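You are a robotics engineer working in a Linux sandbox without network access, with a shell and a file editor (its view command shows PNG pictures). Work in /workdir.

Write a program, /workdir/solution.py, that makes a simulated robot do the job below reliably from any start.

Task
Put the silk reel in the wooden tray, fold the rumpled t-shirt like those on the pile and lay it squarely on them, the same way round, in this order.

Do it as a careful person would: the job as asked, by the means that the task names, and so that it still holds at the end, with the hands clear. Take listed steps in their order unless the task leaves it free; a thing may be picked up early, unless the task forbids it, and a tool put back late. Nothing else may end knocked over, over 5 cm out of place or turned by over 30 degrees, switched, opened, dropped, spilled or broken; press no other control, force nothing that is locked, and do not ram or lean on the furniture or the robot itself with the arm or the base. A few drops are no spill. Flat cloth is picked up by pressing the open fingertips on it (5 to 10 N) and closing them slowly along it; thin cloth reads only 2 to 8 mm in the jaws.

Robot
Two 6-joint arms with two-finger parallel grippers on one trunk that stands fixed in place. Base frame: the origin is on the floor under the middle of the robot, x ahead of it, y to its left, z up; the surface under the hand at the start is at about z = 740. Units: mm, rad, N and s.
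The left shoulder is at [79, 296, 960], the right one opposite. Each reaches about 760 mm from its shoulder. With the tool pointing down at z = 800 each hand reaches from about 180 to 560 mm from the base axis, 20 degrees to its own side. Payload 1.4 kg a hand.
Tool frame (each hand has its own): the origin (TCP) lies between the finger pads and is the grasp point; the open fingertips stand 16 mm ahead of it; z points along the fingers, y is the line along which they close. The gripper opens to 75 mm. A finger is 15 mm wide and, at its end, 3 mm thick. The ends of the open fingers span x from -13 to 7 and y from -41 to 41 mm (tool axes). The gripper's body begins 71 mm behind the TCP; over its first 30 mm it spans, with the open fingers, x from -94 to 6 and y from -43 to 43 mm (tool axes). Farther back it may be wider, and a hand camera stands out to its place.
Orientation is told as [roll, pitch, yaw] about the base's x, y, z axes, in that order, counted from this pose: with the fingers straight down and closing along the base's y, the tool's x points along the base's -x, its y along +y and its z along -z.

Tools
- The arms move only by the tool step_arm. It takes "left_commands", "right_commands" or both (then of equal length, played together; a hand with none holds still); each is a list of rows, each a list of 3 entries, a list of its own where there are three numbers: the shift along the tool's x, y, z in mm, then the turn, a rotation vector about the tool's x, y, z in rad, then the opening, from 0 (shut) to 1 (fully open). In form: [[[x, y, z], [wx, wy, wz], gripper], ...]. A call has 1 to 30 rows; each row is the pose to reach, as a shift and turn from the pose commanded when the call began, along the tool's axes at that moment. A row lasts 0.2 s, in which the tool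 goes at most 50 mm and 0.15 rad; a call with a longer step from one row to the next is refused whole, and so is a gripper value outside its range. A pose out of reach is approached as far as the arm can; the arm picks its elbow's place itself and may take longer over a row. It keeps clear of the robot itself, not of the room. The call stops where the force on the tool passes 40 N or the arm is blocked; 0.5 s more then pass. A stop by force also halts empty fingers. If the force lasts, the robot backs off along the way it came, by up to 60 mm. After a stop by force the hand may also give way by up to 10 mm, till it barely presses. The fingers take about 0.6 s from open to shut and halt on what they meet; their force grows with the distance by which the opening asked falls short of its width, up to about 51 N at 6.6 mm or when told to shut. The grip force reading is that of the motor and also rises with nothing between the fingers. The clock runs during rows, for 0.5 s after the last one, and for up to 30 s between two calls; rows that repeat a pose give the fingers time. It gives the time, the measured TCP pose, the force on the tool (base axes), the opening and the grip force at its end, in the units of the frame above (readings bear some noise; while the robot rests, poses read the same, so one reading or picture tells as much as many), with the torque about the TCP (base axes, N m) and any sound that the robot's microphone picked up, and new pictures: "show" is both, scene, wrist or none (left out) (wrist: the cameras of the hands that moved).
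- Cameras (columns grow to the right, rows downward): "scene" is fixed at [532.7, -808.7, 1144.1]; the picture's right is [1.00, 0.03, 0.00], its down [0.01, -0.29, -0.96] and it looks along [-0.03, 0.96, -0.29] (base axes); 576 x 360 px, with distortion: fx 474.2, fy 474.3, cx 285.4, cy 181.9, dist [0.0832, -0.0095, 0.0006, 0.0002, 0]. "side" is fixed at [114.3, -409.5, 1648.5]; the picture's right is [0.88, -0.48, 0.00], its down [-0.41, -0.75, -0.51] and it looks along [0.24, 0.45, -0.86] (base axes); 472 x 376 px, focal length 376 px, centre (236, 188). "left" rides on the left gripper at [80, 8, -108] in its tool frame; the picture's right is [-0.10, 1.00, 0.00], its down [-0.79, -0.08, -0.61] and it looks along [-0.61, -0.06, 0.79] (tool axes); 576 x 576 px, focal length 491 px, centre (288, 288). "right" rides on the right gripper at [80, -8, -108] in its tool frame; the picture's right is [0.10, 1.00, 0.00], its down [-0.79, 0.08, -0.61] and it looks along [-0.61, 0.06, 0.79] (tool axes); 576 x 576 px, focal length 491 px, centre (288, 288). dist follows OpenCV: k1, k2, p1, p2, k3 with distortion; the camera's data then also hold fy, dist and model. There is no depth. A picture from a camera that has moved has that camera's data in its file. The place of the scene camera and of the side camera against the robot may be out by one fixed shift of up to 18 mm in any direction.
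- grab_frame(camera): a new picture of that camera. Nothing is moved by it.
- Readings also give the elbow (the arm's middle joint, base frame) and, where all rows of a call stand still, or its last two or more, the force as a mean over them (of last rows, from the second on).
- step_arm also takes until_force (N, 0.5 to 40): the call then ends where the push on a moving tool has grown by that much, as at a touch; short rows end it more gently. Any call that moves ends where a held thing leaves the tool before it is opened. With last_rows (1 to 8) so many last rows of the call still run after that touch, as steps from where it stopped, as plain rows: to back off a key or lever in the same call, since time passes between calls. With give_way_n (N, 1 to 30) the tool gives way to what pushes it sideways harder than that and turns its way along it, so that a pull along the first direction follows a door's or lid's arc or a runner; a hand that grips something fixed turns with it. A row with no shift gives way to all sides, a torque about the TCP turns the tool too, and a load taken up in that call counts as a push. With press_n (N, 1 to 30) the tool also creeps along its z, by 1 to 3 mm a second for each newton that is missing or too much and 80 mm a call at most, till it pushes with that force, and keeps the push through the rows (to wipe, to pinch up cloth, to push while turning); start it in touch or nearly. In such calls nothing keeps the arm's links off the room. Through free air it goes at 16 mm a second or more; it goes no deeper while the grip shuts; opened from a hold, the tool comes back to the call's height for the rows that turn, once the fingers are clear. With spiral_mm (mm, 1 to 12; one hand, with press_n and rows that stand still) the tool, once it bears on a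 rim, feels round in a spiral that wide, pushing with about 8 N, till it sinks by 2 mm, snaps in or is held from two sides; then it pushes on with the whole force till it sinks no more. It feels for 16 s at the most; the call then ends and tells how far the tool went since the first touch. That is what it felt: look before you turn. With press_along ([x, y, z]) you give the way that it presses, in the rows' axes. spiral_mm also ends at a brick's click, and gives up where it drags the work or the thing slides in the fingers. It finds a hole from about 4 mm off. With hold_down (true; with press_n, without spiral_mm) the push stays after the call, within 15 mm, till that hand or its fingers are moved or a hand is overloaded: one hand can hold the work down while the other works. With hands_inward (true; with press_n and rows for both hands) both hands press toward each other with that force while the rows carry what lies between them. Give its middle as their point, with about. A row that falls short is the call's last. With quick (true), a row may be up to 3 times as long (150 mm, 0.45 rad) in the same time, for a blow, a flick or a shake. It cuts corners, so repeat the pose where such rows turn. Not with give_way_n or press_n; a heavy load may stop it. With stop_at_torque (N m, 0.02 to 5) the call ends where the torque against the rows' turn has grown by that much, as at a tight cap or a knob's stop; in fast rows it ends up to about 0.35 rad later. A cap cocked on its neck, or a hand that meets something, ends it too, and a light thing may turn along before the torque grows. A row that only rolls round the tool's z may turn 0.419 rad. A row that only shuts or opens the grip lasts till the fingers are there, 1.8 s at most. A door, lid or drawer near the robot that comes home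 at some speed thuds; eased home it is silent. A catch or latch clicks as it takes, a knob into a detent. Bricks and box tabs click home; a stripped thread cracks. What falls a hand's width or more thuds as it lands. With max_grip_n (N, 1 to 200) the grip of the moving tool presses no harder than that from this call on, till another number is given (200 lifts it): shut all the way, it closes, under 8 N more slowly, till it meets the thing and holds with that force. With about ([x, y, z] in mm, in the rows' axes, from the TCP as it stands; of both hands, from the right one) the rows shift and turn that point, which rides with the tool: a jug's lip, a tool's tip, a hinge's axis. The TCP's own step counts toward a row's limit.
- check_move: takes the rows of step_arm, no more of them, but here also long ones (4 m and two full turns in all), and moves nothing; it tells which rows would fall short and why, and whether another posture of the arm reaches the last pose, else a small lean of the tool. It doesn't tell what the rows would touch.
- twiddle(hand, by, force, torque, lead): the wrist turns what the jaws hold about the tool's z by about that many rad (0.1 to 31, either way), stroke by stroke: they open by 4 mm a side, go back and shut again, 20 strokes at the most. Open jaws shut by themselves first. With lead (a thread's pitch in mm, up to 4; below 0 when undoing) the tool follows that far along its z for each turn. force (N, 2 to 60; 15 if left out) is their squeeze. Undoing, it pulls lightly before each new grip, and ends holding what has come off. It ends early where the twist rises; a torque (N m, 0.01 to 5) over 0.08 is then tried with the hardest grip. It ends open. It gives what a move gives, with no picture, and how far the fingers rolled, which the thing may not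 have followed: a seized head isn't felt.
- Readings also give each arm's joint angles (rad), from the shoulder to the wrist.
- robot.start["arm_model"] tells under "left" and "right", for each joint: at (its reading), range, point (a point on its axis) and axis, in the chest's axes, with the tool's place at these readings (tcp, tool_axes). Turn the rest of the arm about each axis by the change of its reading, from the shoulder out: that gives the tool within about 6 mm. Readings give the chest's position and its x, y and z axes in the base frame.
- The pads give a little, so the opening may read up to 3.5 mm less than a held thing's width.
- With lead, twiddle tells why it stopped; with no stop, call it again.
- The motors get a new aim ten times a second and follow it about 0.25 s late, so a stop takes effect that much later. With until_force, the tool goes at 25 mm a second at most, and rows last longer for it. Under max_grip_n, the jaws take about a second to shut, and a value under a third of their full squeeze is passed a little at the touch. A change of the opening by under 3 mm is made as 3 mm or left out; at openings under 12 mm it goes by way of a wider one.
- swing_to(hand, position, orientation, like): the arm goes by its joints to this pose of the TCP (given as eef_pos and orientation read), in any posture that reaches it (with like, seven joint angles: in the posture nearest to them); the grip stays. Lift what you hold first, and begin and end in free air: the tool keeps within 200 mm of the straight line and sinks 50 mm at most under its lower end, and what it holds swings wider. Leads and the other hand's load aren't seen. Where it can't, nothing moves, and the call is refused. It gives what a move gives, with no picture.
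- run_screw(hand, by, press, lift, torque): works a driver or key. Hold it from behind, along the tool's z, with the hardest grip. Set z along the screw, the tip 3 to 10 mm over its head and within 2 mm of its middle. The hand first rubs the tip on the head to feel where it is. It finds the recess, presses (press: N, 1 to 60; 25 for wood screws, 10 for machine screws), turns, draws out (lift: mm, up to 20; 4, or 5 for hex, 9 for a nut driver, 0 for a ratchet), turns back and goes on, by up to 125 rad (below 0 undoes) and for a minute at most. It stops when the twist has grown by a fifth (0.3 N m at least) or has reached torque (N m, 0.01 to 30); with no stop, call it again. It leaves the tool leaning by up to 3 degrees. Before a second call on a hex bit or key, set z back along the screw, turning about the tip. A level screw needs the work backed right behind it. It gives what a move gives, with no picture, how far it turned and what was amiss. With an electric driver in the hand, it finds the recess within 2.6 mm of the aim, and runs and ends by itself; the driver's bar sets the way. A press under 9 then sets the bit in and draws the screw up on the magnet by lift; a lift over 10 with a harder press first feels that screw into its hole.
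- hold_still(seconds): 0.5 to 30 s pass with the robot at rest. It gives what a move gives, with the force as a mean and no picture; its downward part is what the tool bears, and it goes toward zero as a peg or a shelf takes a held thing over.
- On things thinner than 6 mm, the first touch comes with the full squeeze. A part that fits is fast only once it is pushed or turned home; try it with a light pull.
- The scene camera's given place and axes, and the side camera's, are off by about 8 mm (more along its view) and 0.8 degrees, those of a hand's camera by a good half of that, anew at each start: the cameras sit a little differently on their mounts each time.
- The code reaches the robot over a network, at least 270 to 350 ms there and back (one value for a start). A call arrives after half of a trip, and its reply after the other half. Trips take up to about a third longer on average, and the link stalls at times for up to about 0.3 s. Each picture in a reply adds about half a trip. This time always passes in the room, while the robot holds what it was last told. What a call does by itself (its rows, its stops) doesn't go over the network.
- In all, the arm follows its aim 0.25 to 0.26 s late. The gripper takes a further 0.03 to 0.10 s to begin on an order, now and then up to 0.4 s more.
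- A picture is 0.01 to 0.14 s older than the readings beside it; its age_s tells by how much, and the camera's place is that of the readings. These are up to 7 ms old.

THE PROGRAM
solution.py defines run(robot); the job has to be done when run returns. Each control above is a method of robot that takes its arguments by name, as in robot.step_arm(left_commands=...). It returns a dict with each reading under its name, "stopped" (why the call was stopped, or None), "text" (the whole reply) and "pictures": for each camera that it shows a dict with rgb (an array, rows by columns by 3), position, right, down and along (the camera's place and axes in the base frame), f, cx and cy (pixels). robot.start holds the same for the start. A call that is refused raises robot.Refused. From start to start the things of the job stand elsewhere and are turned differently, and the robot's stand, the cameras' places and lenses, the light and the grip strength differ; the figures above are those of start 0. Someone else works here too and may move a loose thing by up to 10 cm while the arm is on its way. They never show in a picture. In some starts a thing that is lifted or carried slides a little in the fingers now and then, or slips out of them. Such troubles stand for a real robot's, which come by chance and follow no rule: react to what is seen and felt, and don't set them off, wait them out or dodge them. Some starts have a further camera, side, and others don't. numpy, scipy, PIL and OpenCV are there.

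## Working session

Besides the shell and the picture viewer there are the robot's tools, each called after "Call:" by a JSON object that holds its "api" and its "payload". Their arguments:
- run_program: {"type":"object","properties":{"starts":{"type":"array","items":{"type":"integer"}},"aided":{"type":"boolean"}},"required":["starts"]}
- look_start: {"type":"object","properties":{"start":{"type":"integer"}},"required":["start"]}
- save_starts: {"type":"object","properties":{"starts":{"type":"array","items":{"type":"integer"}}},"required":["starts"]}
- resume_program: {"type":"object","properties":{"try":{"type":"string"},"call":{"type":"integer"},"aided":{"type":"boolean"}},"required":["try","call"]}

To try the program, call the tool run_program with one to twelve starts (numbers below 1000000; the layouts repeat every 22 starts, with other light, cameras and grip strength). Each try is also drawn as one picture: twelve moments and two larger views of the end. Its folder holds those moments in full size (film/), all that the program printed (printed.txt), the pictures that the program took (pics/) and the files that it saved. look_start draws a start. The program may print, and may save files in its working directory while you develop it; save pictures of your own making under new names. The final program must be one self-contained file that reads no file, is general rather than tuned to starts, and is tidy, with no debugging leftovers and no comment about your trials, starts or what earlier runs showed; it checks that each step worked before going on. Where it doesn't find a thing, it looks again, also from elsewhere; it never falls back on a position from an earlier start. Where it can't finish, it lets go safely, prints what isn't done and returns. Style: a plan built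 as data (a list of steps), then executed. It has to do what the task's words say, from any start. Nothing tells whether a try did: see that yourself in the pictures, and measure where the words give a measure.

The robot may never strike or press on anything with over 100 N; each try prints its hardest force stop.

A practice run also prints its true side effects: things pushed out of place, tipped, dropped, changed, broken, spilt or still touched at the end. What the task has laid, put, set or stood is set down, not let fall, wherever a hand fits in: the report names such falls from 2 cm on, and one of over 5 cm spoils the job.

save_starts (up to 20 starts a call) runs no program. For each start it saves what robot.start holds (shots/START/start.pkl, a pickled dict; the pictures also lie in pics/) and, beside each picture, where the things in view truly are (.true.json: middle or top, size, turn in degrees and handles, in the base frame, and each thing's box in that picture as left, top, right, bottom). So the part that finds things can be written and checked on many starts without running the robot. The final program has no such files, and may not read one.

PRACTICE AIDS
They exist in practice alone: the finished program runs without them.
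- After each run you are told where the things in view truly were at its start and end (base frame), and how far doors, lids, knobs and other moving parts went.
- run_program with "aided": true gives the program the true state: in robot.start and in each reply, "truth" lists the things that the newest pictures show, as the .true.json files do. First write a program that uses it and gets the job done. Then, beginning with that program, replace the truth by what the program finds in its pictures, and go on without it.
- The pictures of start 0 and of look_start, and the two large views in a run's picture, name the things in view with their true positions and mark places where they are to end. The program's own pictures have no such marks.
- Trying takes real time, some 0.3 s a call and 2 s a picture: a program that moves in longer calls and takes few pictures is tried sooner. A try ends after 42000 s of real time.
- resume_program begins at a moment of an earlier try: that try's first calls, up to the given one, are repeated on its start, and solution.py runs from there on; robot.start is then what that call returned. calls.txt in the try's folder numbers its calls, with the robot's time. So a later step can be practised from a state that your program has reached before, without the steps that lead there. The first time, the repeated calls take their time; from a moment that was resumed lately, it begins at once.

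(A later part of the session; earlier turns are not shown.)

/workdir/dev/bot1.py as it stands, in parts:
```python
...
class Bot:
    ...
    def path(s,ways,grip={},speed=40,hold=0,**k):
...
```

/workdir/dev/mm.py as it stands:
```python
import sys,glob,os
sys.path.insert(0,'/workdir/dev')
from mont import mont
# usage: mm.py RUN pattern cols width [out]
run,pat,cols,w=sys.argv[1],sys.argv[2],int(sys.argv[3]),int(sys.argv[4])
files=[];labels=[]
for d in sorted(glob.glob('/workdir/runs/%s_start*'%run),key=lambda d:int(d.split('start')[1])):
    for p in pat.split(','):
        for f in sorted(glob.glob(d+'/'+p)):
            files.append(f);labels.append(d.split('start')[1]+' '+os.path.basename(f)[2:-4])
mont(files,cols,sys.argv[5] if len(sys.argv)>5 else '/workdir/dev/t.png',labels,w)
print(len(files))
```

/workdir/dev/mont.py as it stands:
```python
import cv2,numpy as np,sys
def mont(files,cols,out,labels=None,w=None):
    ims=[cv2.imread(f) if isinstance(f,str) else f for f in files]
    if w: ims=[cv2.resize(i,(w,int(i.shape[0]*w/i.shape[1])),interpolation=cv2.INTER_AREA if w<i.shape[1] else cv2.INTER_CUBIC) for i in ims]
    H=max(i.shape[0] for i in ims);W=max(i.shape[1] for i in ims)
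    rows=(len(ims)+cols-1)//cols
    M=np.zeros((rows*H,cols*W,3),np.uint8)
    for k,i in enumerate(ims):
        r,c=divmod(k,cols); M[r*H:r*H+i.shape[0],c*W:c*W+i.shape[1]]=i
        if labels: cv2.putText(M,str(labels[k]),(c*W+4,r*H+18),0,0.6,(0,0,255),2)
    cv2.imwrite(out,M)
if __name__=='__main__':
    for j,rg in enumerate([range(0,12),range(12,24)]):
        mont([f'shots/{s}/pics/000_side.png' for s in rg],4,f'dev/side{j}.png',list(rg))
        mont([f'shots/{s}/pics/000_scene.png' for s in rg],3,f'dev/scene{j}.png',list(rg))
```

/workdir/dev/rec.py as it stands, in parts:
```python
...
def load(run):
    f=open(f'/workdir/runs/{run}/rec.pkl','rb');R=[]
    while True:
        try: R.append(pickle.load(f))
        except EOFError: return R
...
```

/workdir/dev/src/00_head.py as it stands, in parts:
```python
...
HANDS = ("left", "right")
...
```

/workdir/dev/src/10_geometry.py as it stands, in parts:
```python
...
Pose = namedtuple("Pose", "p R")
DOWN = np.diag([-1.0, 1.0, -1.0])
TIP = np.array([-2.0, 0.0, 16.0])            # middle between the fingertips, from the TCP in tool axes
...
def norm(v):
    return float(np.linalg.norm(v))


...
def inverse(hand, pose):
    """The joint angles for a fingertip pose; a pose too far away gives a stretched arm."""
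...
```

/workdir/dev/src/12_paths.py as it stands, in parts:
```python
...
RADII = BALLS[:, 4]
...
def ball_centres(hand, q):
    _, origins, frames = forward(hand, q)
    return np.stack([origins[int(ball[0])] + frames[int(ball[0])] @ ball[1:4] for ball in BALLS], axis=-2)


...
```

```bash
cd /workdir/runs && python3 ../dev/mm.py 010 'o_*_strip.jpg,o_*_end.jpg' 4 500; for s in 15 1 0 9 3 21; do echo == $s; grep -v "TRUTH\|grab\|swing" 010_start$s/log.txt | grep -v "step_arm real [0-9]* t [0-9.]* *$" | cut -c1-330; done
```

```text
15
== 15
(372, 102, 180, 130, 1)
matches 452
points [548. -33. 740.] [265.6  23.3 740. ] {'left': 1.2545161002287257, 'right': 2.6437072880679815}
strip place left cost 3.1 [460 -70] -25.0
   over l off [-1.   1.1 -0.6] ang [-15.  -2.] w 32.2 r off [0.3 0.  3.3] ang [-2. 19.] w 32.5
   pressed l off [ 0.1 -0.6  2.5] ang [-15.  -3.] w 2.9 r off [-0.5  0.3  1.3] ang [-2. 18.] w 2.9
   hang l off [ 1.8  0.7 -2. ] ang [-27.  26.] w 2.9 r off [-1.   0.4 -5.4] ang [-24.  45.] w 2.6
   turn l off [ 0.6 -2.2 -0.8] ang [-22.  -5.] w 2.9 r off [-2.8 -1.  -3.2] ang [-24.  42.] w 2.6
   down l off [ 2.4 -0.2  2.3] ang [-27.  -3.] w 2.9 r off [-1.2  2.1  2.5] ang [-27.  11.] w 2.6
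strip -221.090294205482 219.55124718450605 -96.89433961678206 85.18317081515298
   over l off [-0.2  0.2  1.6] ang [-117.   22.] w 37.7 r off [-1.1  0.1  0.2] ang [66. 16.] w 37.7
   pressed l off [-0.2  1.9  1.4] ang [-117.   22.] w 6.7 r off [-4.   1.3  2.1] ang [65. 15.] w 2.9
   half l off [-1.6  2.4 -1.3] ang [-116.   18.] w 6.1 r off [-1.9 -0.2 -2. ] ang [65. 23.] w 2.6
   over l off [-2.   2.3 -9.1] ang [-93.  63.] w 5.8 r off [-2.   0.4 -3.7] ang [83.  1.] w 2.6
   laid l off [ 5.5 -0.3  4. ] ang [-94.  34.] w 3.2 r off [ 3.3  0.4 -1.1] ang [82. 12.] w 2.6
== 1
(372, 102, 180, 130, 1)
matches 448
points [532.1 133.8 740. ] [244.2 142.2 740. ] {'left': 10.512537723137973, 'right': 0.5501085010954315}
strip place right cost 3.6 [470 130] 29.999999999999996
   over r off [-1.3 -1.1 -0.6] ang [-9. -4.] w 32.4 l off [-1.4 -1.8  0.1] ang [ 7. 12.] w 31.8
   pressed r off [ 1.5 -0.3  2.2] ang [-10.  -7.] w 3.2 l off [-2.5 -1.1 -0.1] ang [ 7. 11.] w 3.2
24 CHECK right hand would fall short: row 5 (row 5: the arm would meet the other arm; short by 11.0 mm and 0.035 rad; another posture of the arm reaches the last pose)
   hang l off [-1.5 -3.4 -7.6] ang [27. 51.] w 2.8 r off [3.6 1.9 1.1] ang [29. 33.] w 3.2
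   turn l off [-0.9 -1.1  1.7] ang [33. 16.] w 2.8 r off [ 4.3 -2.2 -0.2] ang [30.  9.] w 3.2
   down l off [-5.   0.3  2. ] ang [29. 28.] w 2.8 r off [1.3 1.6 0.8] ang [27. -7.] w 3.2
strip -213.5640646055102 222.98969044771428 -106.67433714816835 78.9615242270663
   over l off [-0.7  0.9 -0.3] ang [-60.   8.] w 37.8 r off [ 0.9 -1.4  1.5] ang [104.  35.] w 38.0
   pressed l off [0.2 1.6 0.4] ang [-60.   8.] w 2.2 r off [-3.5 -5.9  2.5] ang [104.  34.] w 0.0
51 step_arm real 41 t 73.4  stopped in row 5 (right hand): the held thing left the tool; the commanded pose is now the measured one {'stopped in row 5 (right hand)': 'the held thing left the tool; the commanded pose is now the measured one'}
== 0
(372, 102, 150, 150, 0)
matches 611
points [496.1  20.  740. ] [219.5  88.6 740. ] {'left': 1.2589086341300468, 'right': 1.4271616938911653}
strip place left cost 3.4 [460 -20] -20.0
   over l off [ 0.2 -0.7 -0.3] ang [-18.   3.] w 31.5 r off [3.6 3.7 5.5] ang [-6. 16.] w 32.5
21 CHECK left hand would fall short: row 1 (row 1: the arm would meet the robot's body; short by 7.0 mm and 0.017 rad; no clear posture reaches the last pose from here; it does with the tool turned by [-0.122, 0.227, -0.017] rad about the base axes)
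22 CHECK left hand would fall short: row 2 (row 2: the arm would meet the robot's body; short by 6.0 mm and 0.087 rad; no clear posture reaches the last pose from here; it does with the tool turned by [-0.157, 0.209, 0.0] rad about the base axes)
23 CHECK left hand would fall short: row 3 (row 3: the arm would meet the robot's body; short by 5.0 mm and 0.105 rad; no clear posture reaches the last pose from here; it does with the tool turned by [-0.192, 0.192, 0.0] rad about the base axes)
== 9
(372, 102, 150, 150, 1)
matches 549
points [ 500.1 -130.4  740. ] [219.6 -63.  740. ] {'left': 0.3791081508354666, 'right': 4.616220784294339}
strip place left cost 3.1 [460 -70] -25.0
   over l off [-2.2 -1.2 -0.6] ang [-17.   2.] w 32.5 r off [ 0.1 -0.7  0.4] ang [-5.  2.] w 32.5
21 CHECK left hand would fall short: row 1 (row 1: the arm would meet the robot's body; short by 8.0 mm and 0.017 rad; no clear posture reaches the last pose from here; it does with the tool turned by [-0.122, 0.227, 0.0] rad about the base axes)
22 CHECK left hand would fall short: row 2 (row 2: the arm would meet the robot's body; short by 7.0 mm and 0.07 rad; no clear posture reaches the last pose from here; it does with the tool turned by [-0.157, 0.209, 0.0] rad about the base axes)
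23 CHECK left hand would fall short: row 3 (row 3: the arm would meet the robot's body; short by 7.0 mm and 0.14 rad; no clear posture reaches the last pose from here; it does with the tool turned by [-0.192, 0.192, 0.0] rad about the base axes)
== 3
(372, 102, 205, 110, 0)
matches 449
points [570.3 -19.3 740. ] [283.  -37.8 740. ] {'left': 1.904005364467859, 'right': 3.629626169332065}
strip place left cost 3.1 [460 -70] -25.0
18 step_arm real 2 t 27.5  stopped in row 10 (left hand): the arm was blocked (arm near the other arm); the commanded pose is now the measured one {'stops so far': 1, 'stopped in row 10 (left hand)': 'the arm was blocked (arm near the other arm); the commanded pose is now the measured one'}
== 21
(372, 102, 180, 130, 1)
matches 779
points [ 638.  -174.6  740. ] [ 357.7 -148.6  740. ] {'left': 3.0373516386950934, 'right': 1681.0923527283944}
strip place left cost 3.1 [460 -70] -25.0
17 CHECK left hand would fall short: row 11 (row 11: the arm would meet the other arm; short by 12.0 mm and 0.052 rad; no clear posture reaches the last pose from here)
right hand would fall short: row 11 (row 11: the arm would meet the other arm; short by 22.0 mm and 0.07 rad; another posture of the arm rea
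20 CHECK right hand would fall short: row 2, 3 (row 2: the arm would meet the other arm; short by 10.0 mm and 0.035 rad; no clear posture reaches the last pose from here; it does with the tool turned by [0.192, -0.157, 0.087] rad about the base axes)
   over l off [-2.1  2.  -0.1] ang [-10.  17.] w 32.4 r off [-0.4  1.6  0.1] ang [ 4. 29.] w 32.4
   pressed l off [-1.7  0.   2.3] ang [-10.  16.] w 3.2 r off [ 0.9 -0.2 -0.3] ang [ 3. 28.] w 4.0
   hang l off [ 0.4 -0.1  4. ] ang [-27.  30.] w 1.4 r off [-3.3  0.4 -2.9] ang [-24.  46.] w 3.6
   turn l off [ 0.8 -3.  -0.4] ang [-22.  -2.] w 1.4 r off [-4.4  0.1 -3.7] ang [-24.  41.] w 3.6
   down l off [-1.   0.4  0.1] ang [-27.  -1.] w 1.4 r off [-2.1  4.   2.1] ang [-27.  11.] w 3.6
strip -223.30838202605528 238.88906703005196 -101.97551992396257 81.43579713989588
   over l off [-0.8  2.1 -0.4] ang [-112.   22.] w 37.8 r off [-2.  -0.7 -0.4] ang [66. 11.] w 37.4
   pressed l off [-0.3  1.9  3.9] ang [-112.   22.] w 2.5 r off [-4.3 -0.   0.5] ang [66. 11.] w 5.0
   half l off [-1.8  3.6 -2.1] ang [-116.   18.] w 2.5 r off [0.6 2.  3.5] ang [65. 22.] w 4.7
   over l off [-18.   20.8  -9.4] ang [-38.  96.] w 2.5 r off [-2.3  9.3 -7.7] ang [82.  1.] w 4.7
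   laid l off [3.5 0.3 3.3] ang [-87.  61.] w 2.5 r off [2.1 1.6 0.9] ang [63.  8.] w 4.3
```

View /workdir/dev/t.png

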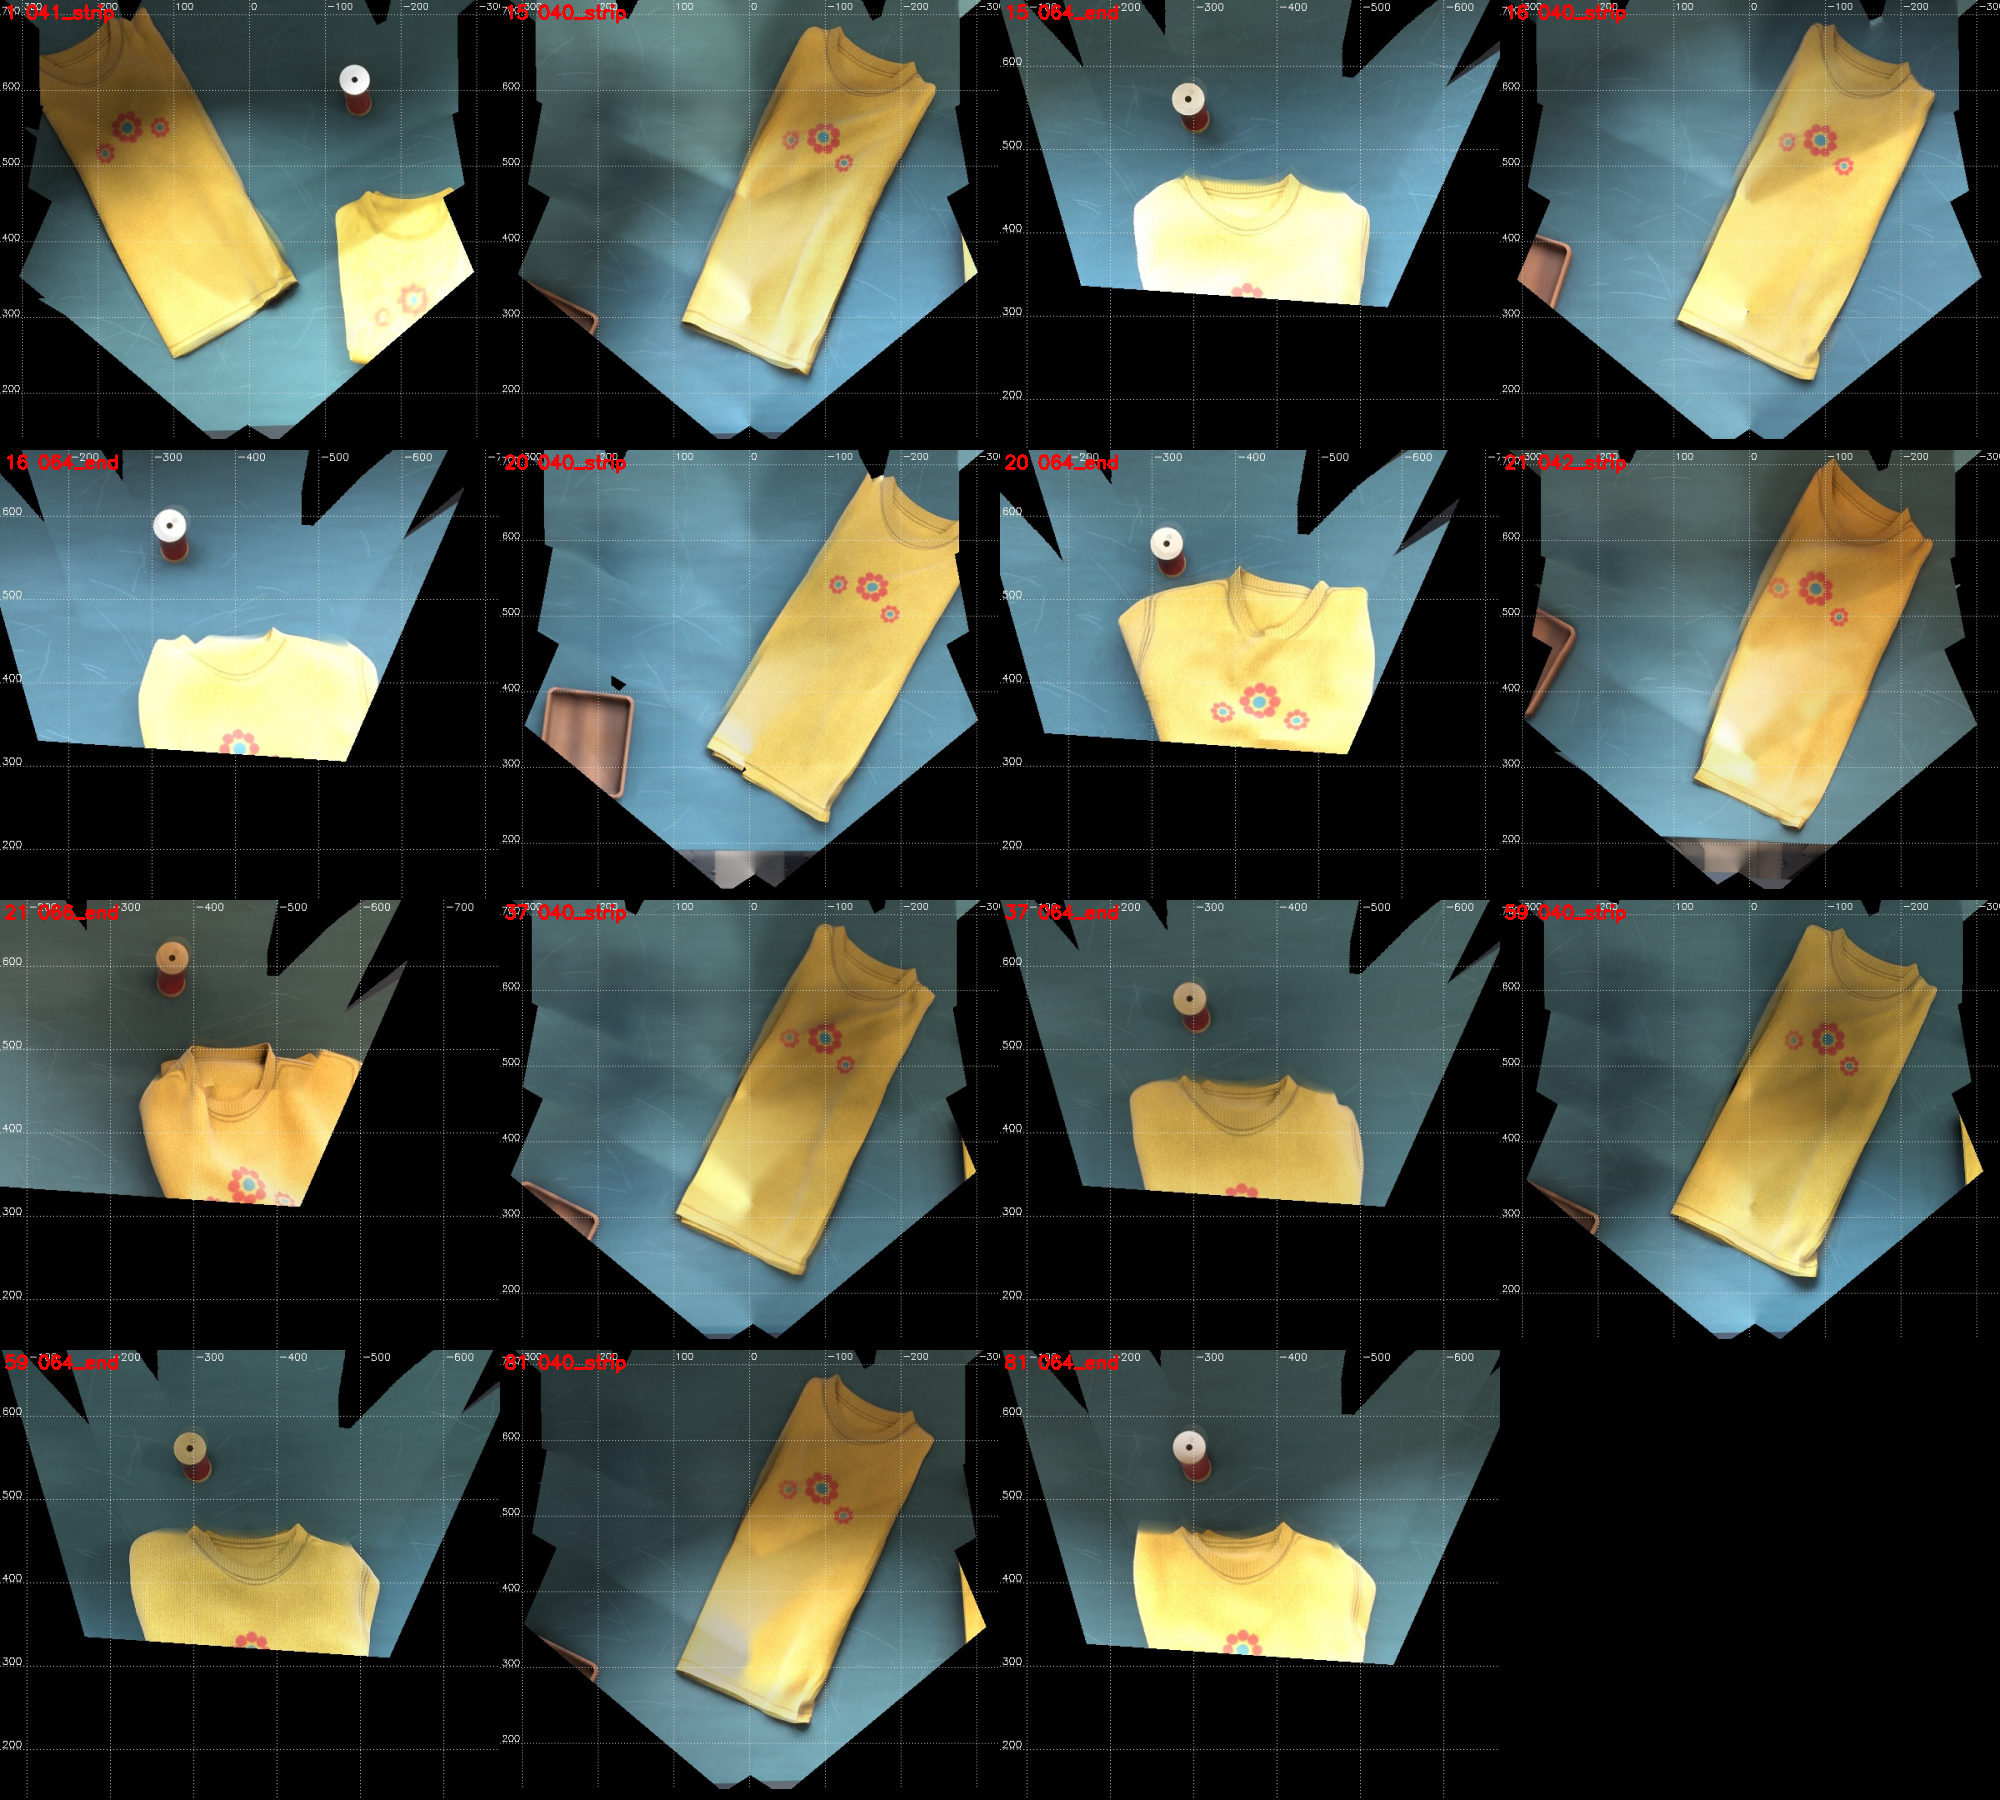

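```bash
cd /workdir/runs && python3 - <<'E'
import sys,glob,cv2
sys.path.insert(0,'/workdir/dev')
from mont import mont
f=[];l=[]
for s in (15,59,16,20):
    for p in ('s_*_half_scene.jpg','s_*_over_scene.jpg','s_*_laid_scene.jpg','s_*_end_s*e.jpg'):
        g=sorted(glob.glob('010_start%d/%s'%(s,p)),key=lambda x:x.endswith('scene.jpg'));im=cv2.imread(g[0])
        if 'scene' in g[0]: im=im[0:360,40:400]
        else: im=im[130:376,120:366]
        f.append(im);l.append(g[0][9:])
mont(f,4,'/workdir/dev/t.png',l,480)
E
```

```text
(no output)
```

View /workdir/dev/t.png

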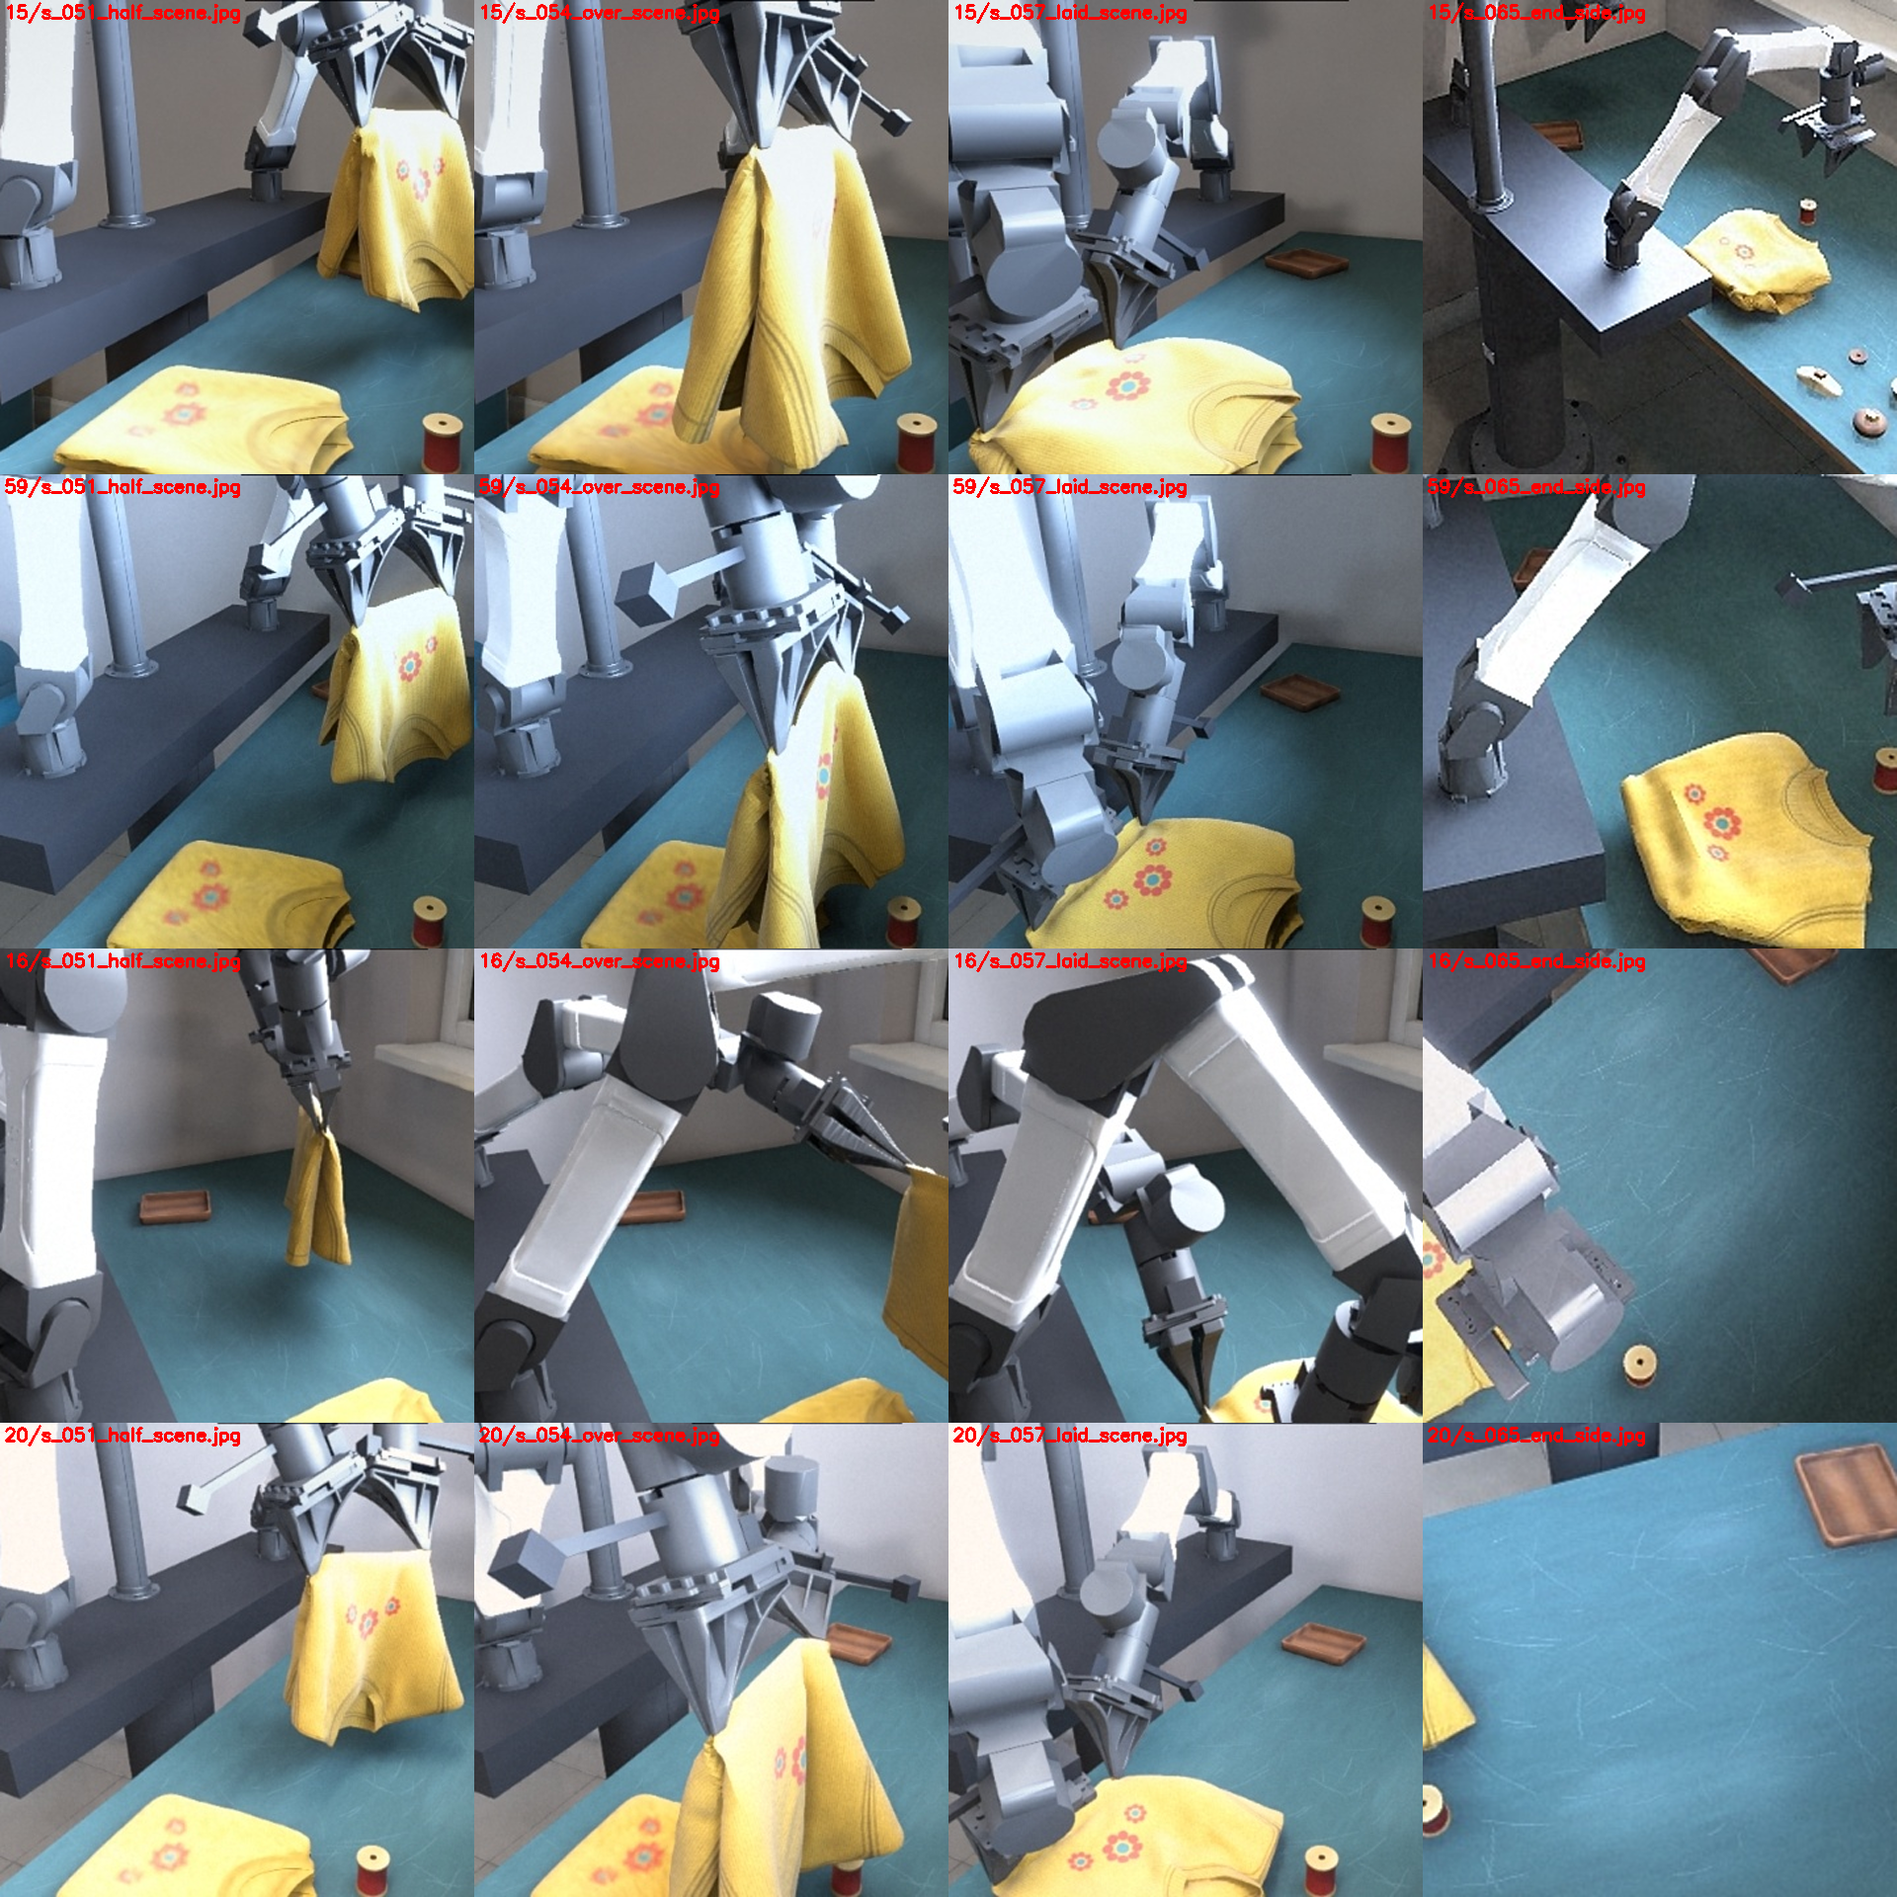

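```bash
cd /workdir/dev && cat > tfail2.py <<'E'
from rec import *
names=['fing','r1','r2','r3','r4','bar1','bar2','stalk','cam','m55','m106','wr']+['fa%d'%i for i in range(5)]+['ua%d'%i for i in range(4)]+['elbow']
def reading(r,h):
    R=Rotation.from_euler('xyz',r[h+'_orientation']).as_matrix()@DOWN
    return Pose(np.array(r[h+'_eef_pos'])+R@TIP,R)
def gap(P):
    a,b=[ball_centres(h,inverse(h,P[h])) for h in HANDS];g=np.linalg.norm(a[:,None]-b,axis=2)-RADII[:,None]-RADII;i,j=np.unravel_index(g.argmin(),g.shape);return '%.0f %s %s'%(g.min(),names[i],names[j])
for run in sys.argv[1:]:
    R=load(run);C={}
    for n,(name,k,r) in enumerate(R):
        if name=='swing_to':
            A=Rotation.from_euler('xyz',k['orientation']).as_matrix()@DOWN;C[k['hand']]=Pose(np.array(k['position'])+A@TIP,A)
        if name not in('step_arm','check_move'): continue
        rows=[]
        for i in range(max(len(k.get(h+'_commands',[])) for h in HANDS)):
            P=dict(C)
            for h in HANDS:
                if h+'_commands' in k:
                    s,w,g=k[h+'_commands'][i];c=C[h];Rn=c.R@Rotation.from_rotvec(w).as_matrix();P[h]=Pose(c.p-c.R@TIP+c.R@s+Rn@TIP,Rn)
            rows.append(P)
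        if name=='step_arm':
            C=rows[-1]
            if r['stopped']: print(run,n,r['stopped'][:70],'at',gap({h:reading(r,h) for h in HANDS}),[gap(P) for P in rows])
        elif 'other arm' in r['text']: print(run,n,r['text'][:60],[gap(P) for P in rows][-14:])
E
python3 tfail2.py 010_start3 010_start21 010_start1; ls ../runs/010_start3/film
```

```text
00_0s.png
01_0s.png
02_6s.png
03_6s.png
04_13s.png
05_13s.png
06_19s.png
07_19s.png
08_25s.png
09_25s.png
10_30s.png
11_30s.pngTraceback (most recent call last):
  File "/workdir/dev/tfail2.py", line 24, in <module>
    elif 'other arm' in r['text']: print(run,n,r['text'][:60],[gap(P) for P in rows][-14:])
                        ~^^^^^^^^
KeyError: 'text'
```

```bash
cd /workdir/dev && ls -la . src && wc -l src/* && cat build.sh && cat src/00_head* src/10_geometry*
```

```text
.:
total 28200
drwxr-xr-x 4 agent agent    4096 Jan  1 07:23 .
drwxr-xr-x 7 agent agent    4096 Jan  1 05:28 ..
-rw-r--r-- 1 agent agent    1587 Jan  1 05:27 base0.py
-rw-r--r-- 1 agent agent    3240 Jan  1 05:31 bot1.py
-rwxr-xr-x 1 agent agent     279 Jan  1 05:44 build.sh
-rw-r--r-- 1 agent agent     321 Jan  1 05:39 cal0.py
-rw-r--r-- 1 agent agent    5626 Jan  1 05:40 cal1.py
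-rw-r--r-- 1 agent agent     508 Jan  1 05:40 cal2.py
-rw-r--r-- 1 agent agent 4391483 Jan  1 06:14 col.pkl
-rw-r--r-- 1 agent agent    1423 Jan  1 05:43 col.py
-rw-r--r-- 1 agent agent    2296 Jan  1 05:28 exp1.py
-rw-r--r-- 1 agent agent     730 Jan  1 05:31 exp2.py
-rw-r--r-- 1 agent agent     960 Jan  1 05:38 exp3.py
-rw-r--r-- 1 agent agent    3973 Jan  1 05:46 exp4.py
-rw-r--r-- 1 agent agent    3700 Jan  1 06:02 exp5.py
-rw-r--r-- 1 agent agent    3969 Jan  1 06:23 exp6.py
-rw-r--r-- 1 agent agent    1443 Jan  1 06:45 exp7.py
-rw-r--r-- 1 agent agent    3743 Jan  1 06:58 exp8.py
-rw-r--r-- 1 agent agent    2828 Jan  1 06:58 fake.py
-rw-r--r-- 1 agent agent     895 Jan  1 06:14 fitcol.py
-rw-r--r-- 1 agent agent    2409 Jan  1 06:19 fitcol2.py
-rw-r--r-- 1 agent agent     940 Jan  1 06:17 fitcol3.py
-rw-r--r-- 1 agent agent    2584 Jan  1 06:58 harness.py
-rw-r--r-- 1 agent agent     832 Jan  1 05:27 kin0.py
-rw-r--r-- 1 agent agent     876 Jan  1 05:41 kp.py
-rw-r--r-- 1 agent agent   19393 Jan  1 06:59 layouts.json
-rw-r--r-- 1 agent agent   61266 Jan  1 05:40 m_005_start2.pkl
-rw-r--r-- 1 agent agent   44706 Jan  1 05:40 m_005_start3.pkl
-rw-r--r-- 1 agent agent   66891 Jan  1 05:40 m_005_start37.pkl
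-rw-r--r-- 1 agent agent   46434 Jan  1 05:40 m_005_start9.pkl
-rw-r--r-- 1 agent agent     413 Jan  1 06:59 mktruth.py
-rw-r--r-- 1 agent agent     576 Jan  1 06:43 mm.py
-rw-r--r-- 1 agent agent     890 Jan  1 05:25 mont.py
drwxr-xr-x 3 agent agent    4096 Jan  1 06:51 old
-rw-r--r-- 1 agent agent    1877 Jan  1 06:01 rec.py
-rw-r--r-- 1 agent agent     514 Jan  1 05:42 room.py
-rw-r--r-- 1 agent agent 3555737 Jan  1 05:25 scene0.png
-rw-r--r-- 1 agent agent 3543046 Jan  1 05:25 scene1.png
-rw-r--r-- 1 agent agent     718 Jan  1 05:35 show.py
-rw-r--r-- 1 agent agent 3311957 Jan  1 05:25 side0.png
-rw-r--r-- 1 agent agent 3373476 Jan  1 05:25 side1.png
drwxr-xr-x 2 agent agent    4096 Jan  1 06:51 src
-rw-r--r-- 1 agent agent     726 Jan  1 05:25 summ.py
-rw-r--r-- 1 agent agent 4937049 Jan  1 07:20 t.png
-rw-r--r-- 1 agent agent  750846 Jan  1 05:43 t2.png
-rw-r--r-- 1 agent agent  249906 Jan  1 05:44 t_005_start2.png
-rw-r--r-- 1 agent agent  259970 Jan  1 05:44 t_005_start3.png
-rw-r--r-- 1 agent agent  214457 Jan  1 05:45 t_005_start37.png
-rw-r--r-- 1 agent agent  243010 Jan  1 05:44 t_005_start9.png
-rw-r--r-- 1 agent agent     732 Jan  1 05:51 tc.py
-rw-r--r-- 1 agent agent    1289 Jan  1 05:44 tcal.py
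-rw-r--r-- 1 agent agent     805 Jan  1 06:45 tfail.py
-rw-r--r-- 1 agent agent    1432 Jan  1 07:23 tfail2.py
-rw-r--r-- 1 agent agent    1391 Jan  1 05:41 tips.py
-rw-r--r-- 1 agent agent    1158 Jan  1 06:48 tk.py
-rw-r--r-- 1 agent agent    2318 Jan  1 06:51 tplan.py
-rw-r--r-- 1 agent agent    1280 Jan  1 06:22 tpost.py
-rw-r--r-- 1 agent agent    1065 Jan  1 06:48 tsag.py
-rw-r--r-- 1 agent agent    1317 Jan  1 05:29 vis.py
-rw-r--r-- 1 agent agent 3576807 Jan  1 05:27 w.png
-rw-r--r-- 1 agent agent    5825 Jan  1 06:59 xcommon.py

src:
total 52
drwxr-xr-x 2 agent agent 4096 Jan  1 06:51 .
drwxr-xr-x 4 agent agent 4096 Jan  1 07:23 ..
-rw-r--r-- 1 agent agent  546 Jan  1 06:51 00_head.py
-rw-r--r-- 1 agent agent 4471 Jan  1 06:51 10_geometry.py
-rw-r--r-- 1 agent agent 6011 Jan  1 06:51 12_paths.py
-rw-r--r-- 1 agent agent 3429 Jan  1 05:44 20_views.py
-rw-r--r-- 1 agent agent 7195 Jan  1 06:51 30_calib.py
-rw-r--r-- 1 agent agent 7357 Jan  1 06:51 40_rig.py
-rw-r--r-- 1 agent agent 2039 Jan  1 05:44 50_map.py
   25 src/00_head.py
  125 src/10_geometry.py
  115 src/12_paths.py
   66 src/20_views.py
  134 src/30_calib.py
  148 src/40_rig.py
   56 src/50_map.py
  669 total
#!/bin/bash
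# usage: build.sh [experiment files...]; without any, the final program
cd /workdir/dev
if [ $# -eq 0 ]; then cat src/*.py > ../solution.py; else cat src/*.py harness.py "$@" > ../solution.py; fi
python3 -c "import ast;ast.parse(open('/workdir/solution.py').read())"
"""Put the silk reel in the tray, fold the t-shirt and lay it on the pile."""
from collections import namedtuple

import cv2
import numpy as np
from scipy.linalg import block_diag
from scipy.optimize import least_squares
from scipy.spatial.transform import Rotation

cv2.setNumThreads(1)

HANDS = ("left", "right")
SIDE = {"left": 1.0, "right": -1.0}
OTHER = {"left": "right", "right": "left"}
TABLE_Z = 740.0
OPEN = 75.0


class Trouble(Exception):
    """A step cannot be finished."""


class Stopped(Trouble):
    """A move was cut short."""


# ---------------------------------------------------------------- geometry and kinematics

Pose = namedtuple("Pose", "p R")
DOWN = np.diag([-1.0, 1.0, -1.0])
TIP = np.array([-2.0, 0.0, 16.0])            # middle between the fingertips, from the TCP in tool axes
WRIST_TO_TIP = TIP + [44.0, 0.0, 166.3]
UPPER_ARM, FOREARM = 264.0, np.hypot(245.0, 60.0)
LINK_OFFSETS = np.array([(0, 0, 0), (20, 0, 0), (0, 0, UPPER_ARM), (245, 0, 60), (0, 0, -74), (0, 0, 0)])
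JOINT_AXES = (2, 1, 1, 1, 0, 2)
JOINT_ZEROS = np.array([0, 0, -np.pi / 2, -np.pi / 2, 0, 0])
JOINT_LOW = np.array([-2.55, -1.50, 0.30, -1.55, -1.55, -2.07])
JOINT_HIGH = np.array([2.55, 2.02, 3.02, 1.55, 1.55, 2.07])


def turned(axis, angle):
    """The turn about a base axis (0, 1 or 2), for one angle or an array of them."""
    i, j = (axis + 1) % 3, (axis + 2) % 3
    R = np.zeros(np.shape(angle) + (3, 3))
    R[..., axis, axis] = 1
    R[..., i, i] = R[..., j, j] = np.cos(angle)
    R[..., j, i], R[..., i, j] = np.sin(angle), -np.sin(angle)
    return R


def rotvec(R):
    return Rotation.from_matrix(R).as_rotvec()


def norm(v):
    return float(np.linalg.norm(v))


def unit(v):
    return np.asarray(v, float) / max(norm(v), 1e-9)


def wrap(a):
    return (a + np.pi) % (2 * np.pi) - np.pi


def heading(v):
    return np.arctan2(np.asarray(v)[..., 1], np.asarray(v)[..., 0])


def direction(a):
    return np.array([np.cos(a), np.sin(a)])


def at_height(xy, h):
    """The point h mm over the table at xy."""
    return np.array([xy[0], xy[1], TABLE_Z + h])


def shoulder(hand):
    return np.array([60.0, 300.0 * SIDE[hand], 960.0])


def azimuth(hand, p):
    return heading(np.asarray(p)[:2] - shoulder(hand)[:2])


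def reach(hand, p):
    return norm(np.asarray(p)[:2] - shoulder(hand)[:2])


def attitude(yaw, tilt=0.0):
    """Fingers down, the camera facing along yaw, then the fingertips swung out that way by tilt."""
    return turned(2, yaw) @ turned(1, -np.asarray(tilt)) @ DOWN


def angles_of(R):
    """The yaw and the tilt of an attitude."""
    yaw = wrap(heading(R[:, 1]) - np.pi / 2)
    return yaw, np.arctan2(R[:2, 2] @ direction(yaw), -R[2, 2])


def forward(hand, q):
    """The fingertips' pose at joint angles q (one set or many), with each link's origin and axes."""
    p, R = shoulder(hand) + np.zeros(q.shape[:-1] + (3,)), np.eye(3)
    origins, frames = [], []
    for joint, axis in enumerate(JOINT_AXES):
        p = p + R @ LINK_OFFSETS[joint]
        R = R @ turned(axis, q[..., joint] + JOINT_ZEROS[joint])
        origins.append(p)
        frames.append(R)
    return Pose(p + R @ DOWN @ WRIST_TO_TIP, R @ DOWN), origins, frames


def inverse(hand, pose):
    """The joint angles for a fingertip pose; a pose too far away gives a stretched arm."""
    w = pose.p - pose.R @ WRIST_TO_TIP - shoulder(hand)
    swing = heading(w)
    A = turned(2, -swing) @ pose.R
    lean = np.arcsin(np.clip(A[1, 2], -1, 1))
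    pitch = np.arctan2(-A[0, 2], -A[2, 2])
    G = turned(0, -lean) @ turned(1, -pitch) @ A @ DOWN
    r, z = np.hypot(w[0], w[1]) - 20 + 74 * np.sin(pitch), w[2] + 74 * np.cos(pitch)
    bend = np.arccos(np.clip((r * r + z * z - UPPER_ARM ** 2 - FOREARM ** 2) / (2 * UPPER_ARM * FOREARM), -1, 1))
    lift = np.arctan2(r, z) - np.arctan2(FOREARM * np.sin(bend), UPPER_ARM + FOREARM * np.cos(bend))
    elbow = bend + np.arctan2(60, 245)
    return np.array([swing, lift, elbow, pitch + np.pi - lift - elbow, lean, heading(G[:, 0])])


def load_torques(origins, frames, point, weight):
    """The torque (N m) about each joint of a weight (N) that hangs at a point."""
    torques = []
    for origin, frame, axis in zip(origins, frames, JOINT_AXES):
        lever = point - origin
        torques.append(lever[..., 0] * frame[..., 1, axis] - lever[..., 1] * frame[..., 0, axis])
    return 1e-3 * weight * np.stack(torques, axis=-1)


def weight_torques(hand, q):
    """The torque of the arm's own weight about each joint."""
    tool, origins, frames = forward(hand, q)
    parts = ((11.8, (origins[1] + origins[2]) / 2, 1), (9.8, (origins[2] + origins[3]) / 2, 2),
             (13.7, origins[4] + 60 * tool.R[..., 2], 4))
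    return sum(load_torques(origins, frames, centre, weight) * (np.arange(6) <= last) for weight, centre, last in parts)


def bent(q, torques, errors):
    """The angles at which the links truly stand when the joints read q."""
    return q + errors[:6] + torques * [0, errors[6], errors[7], errors[8], errors[8], 0]
```

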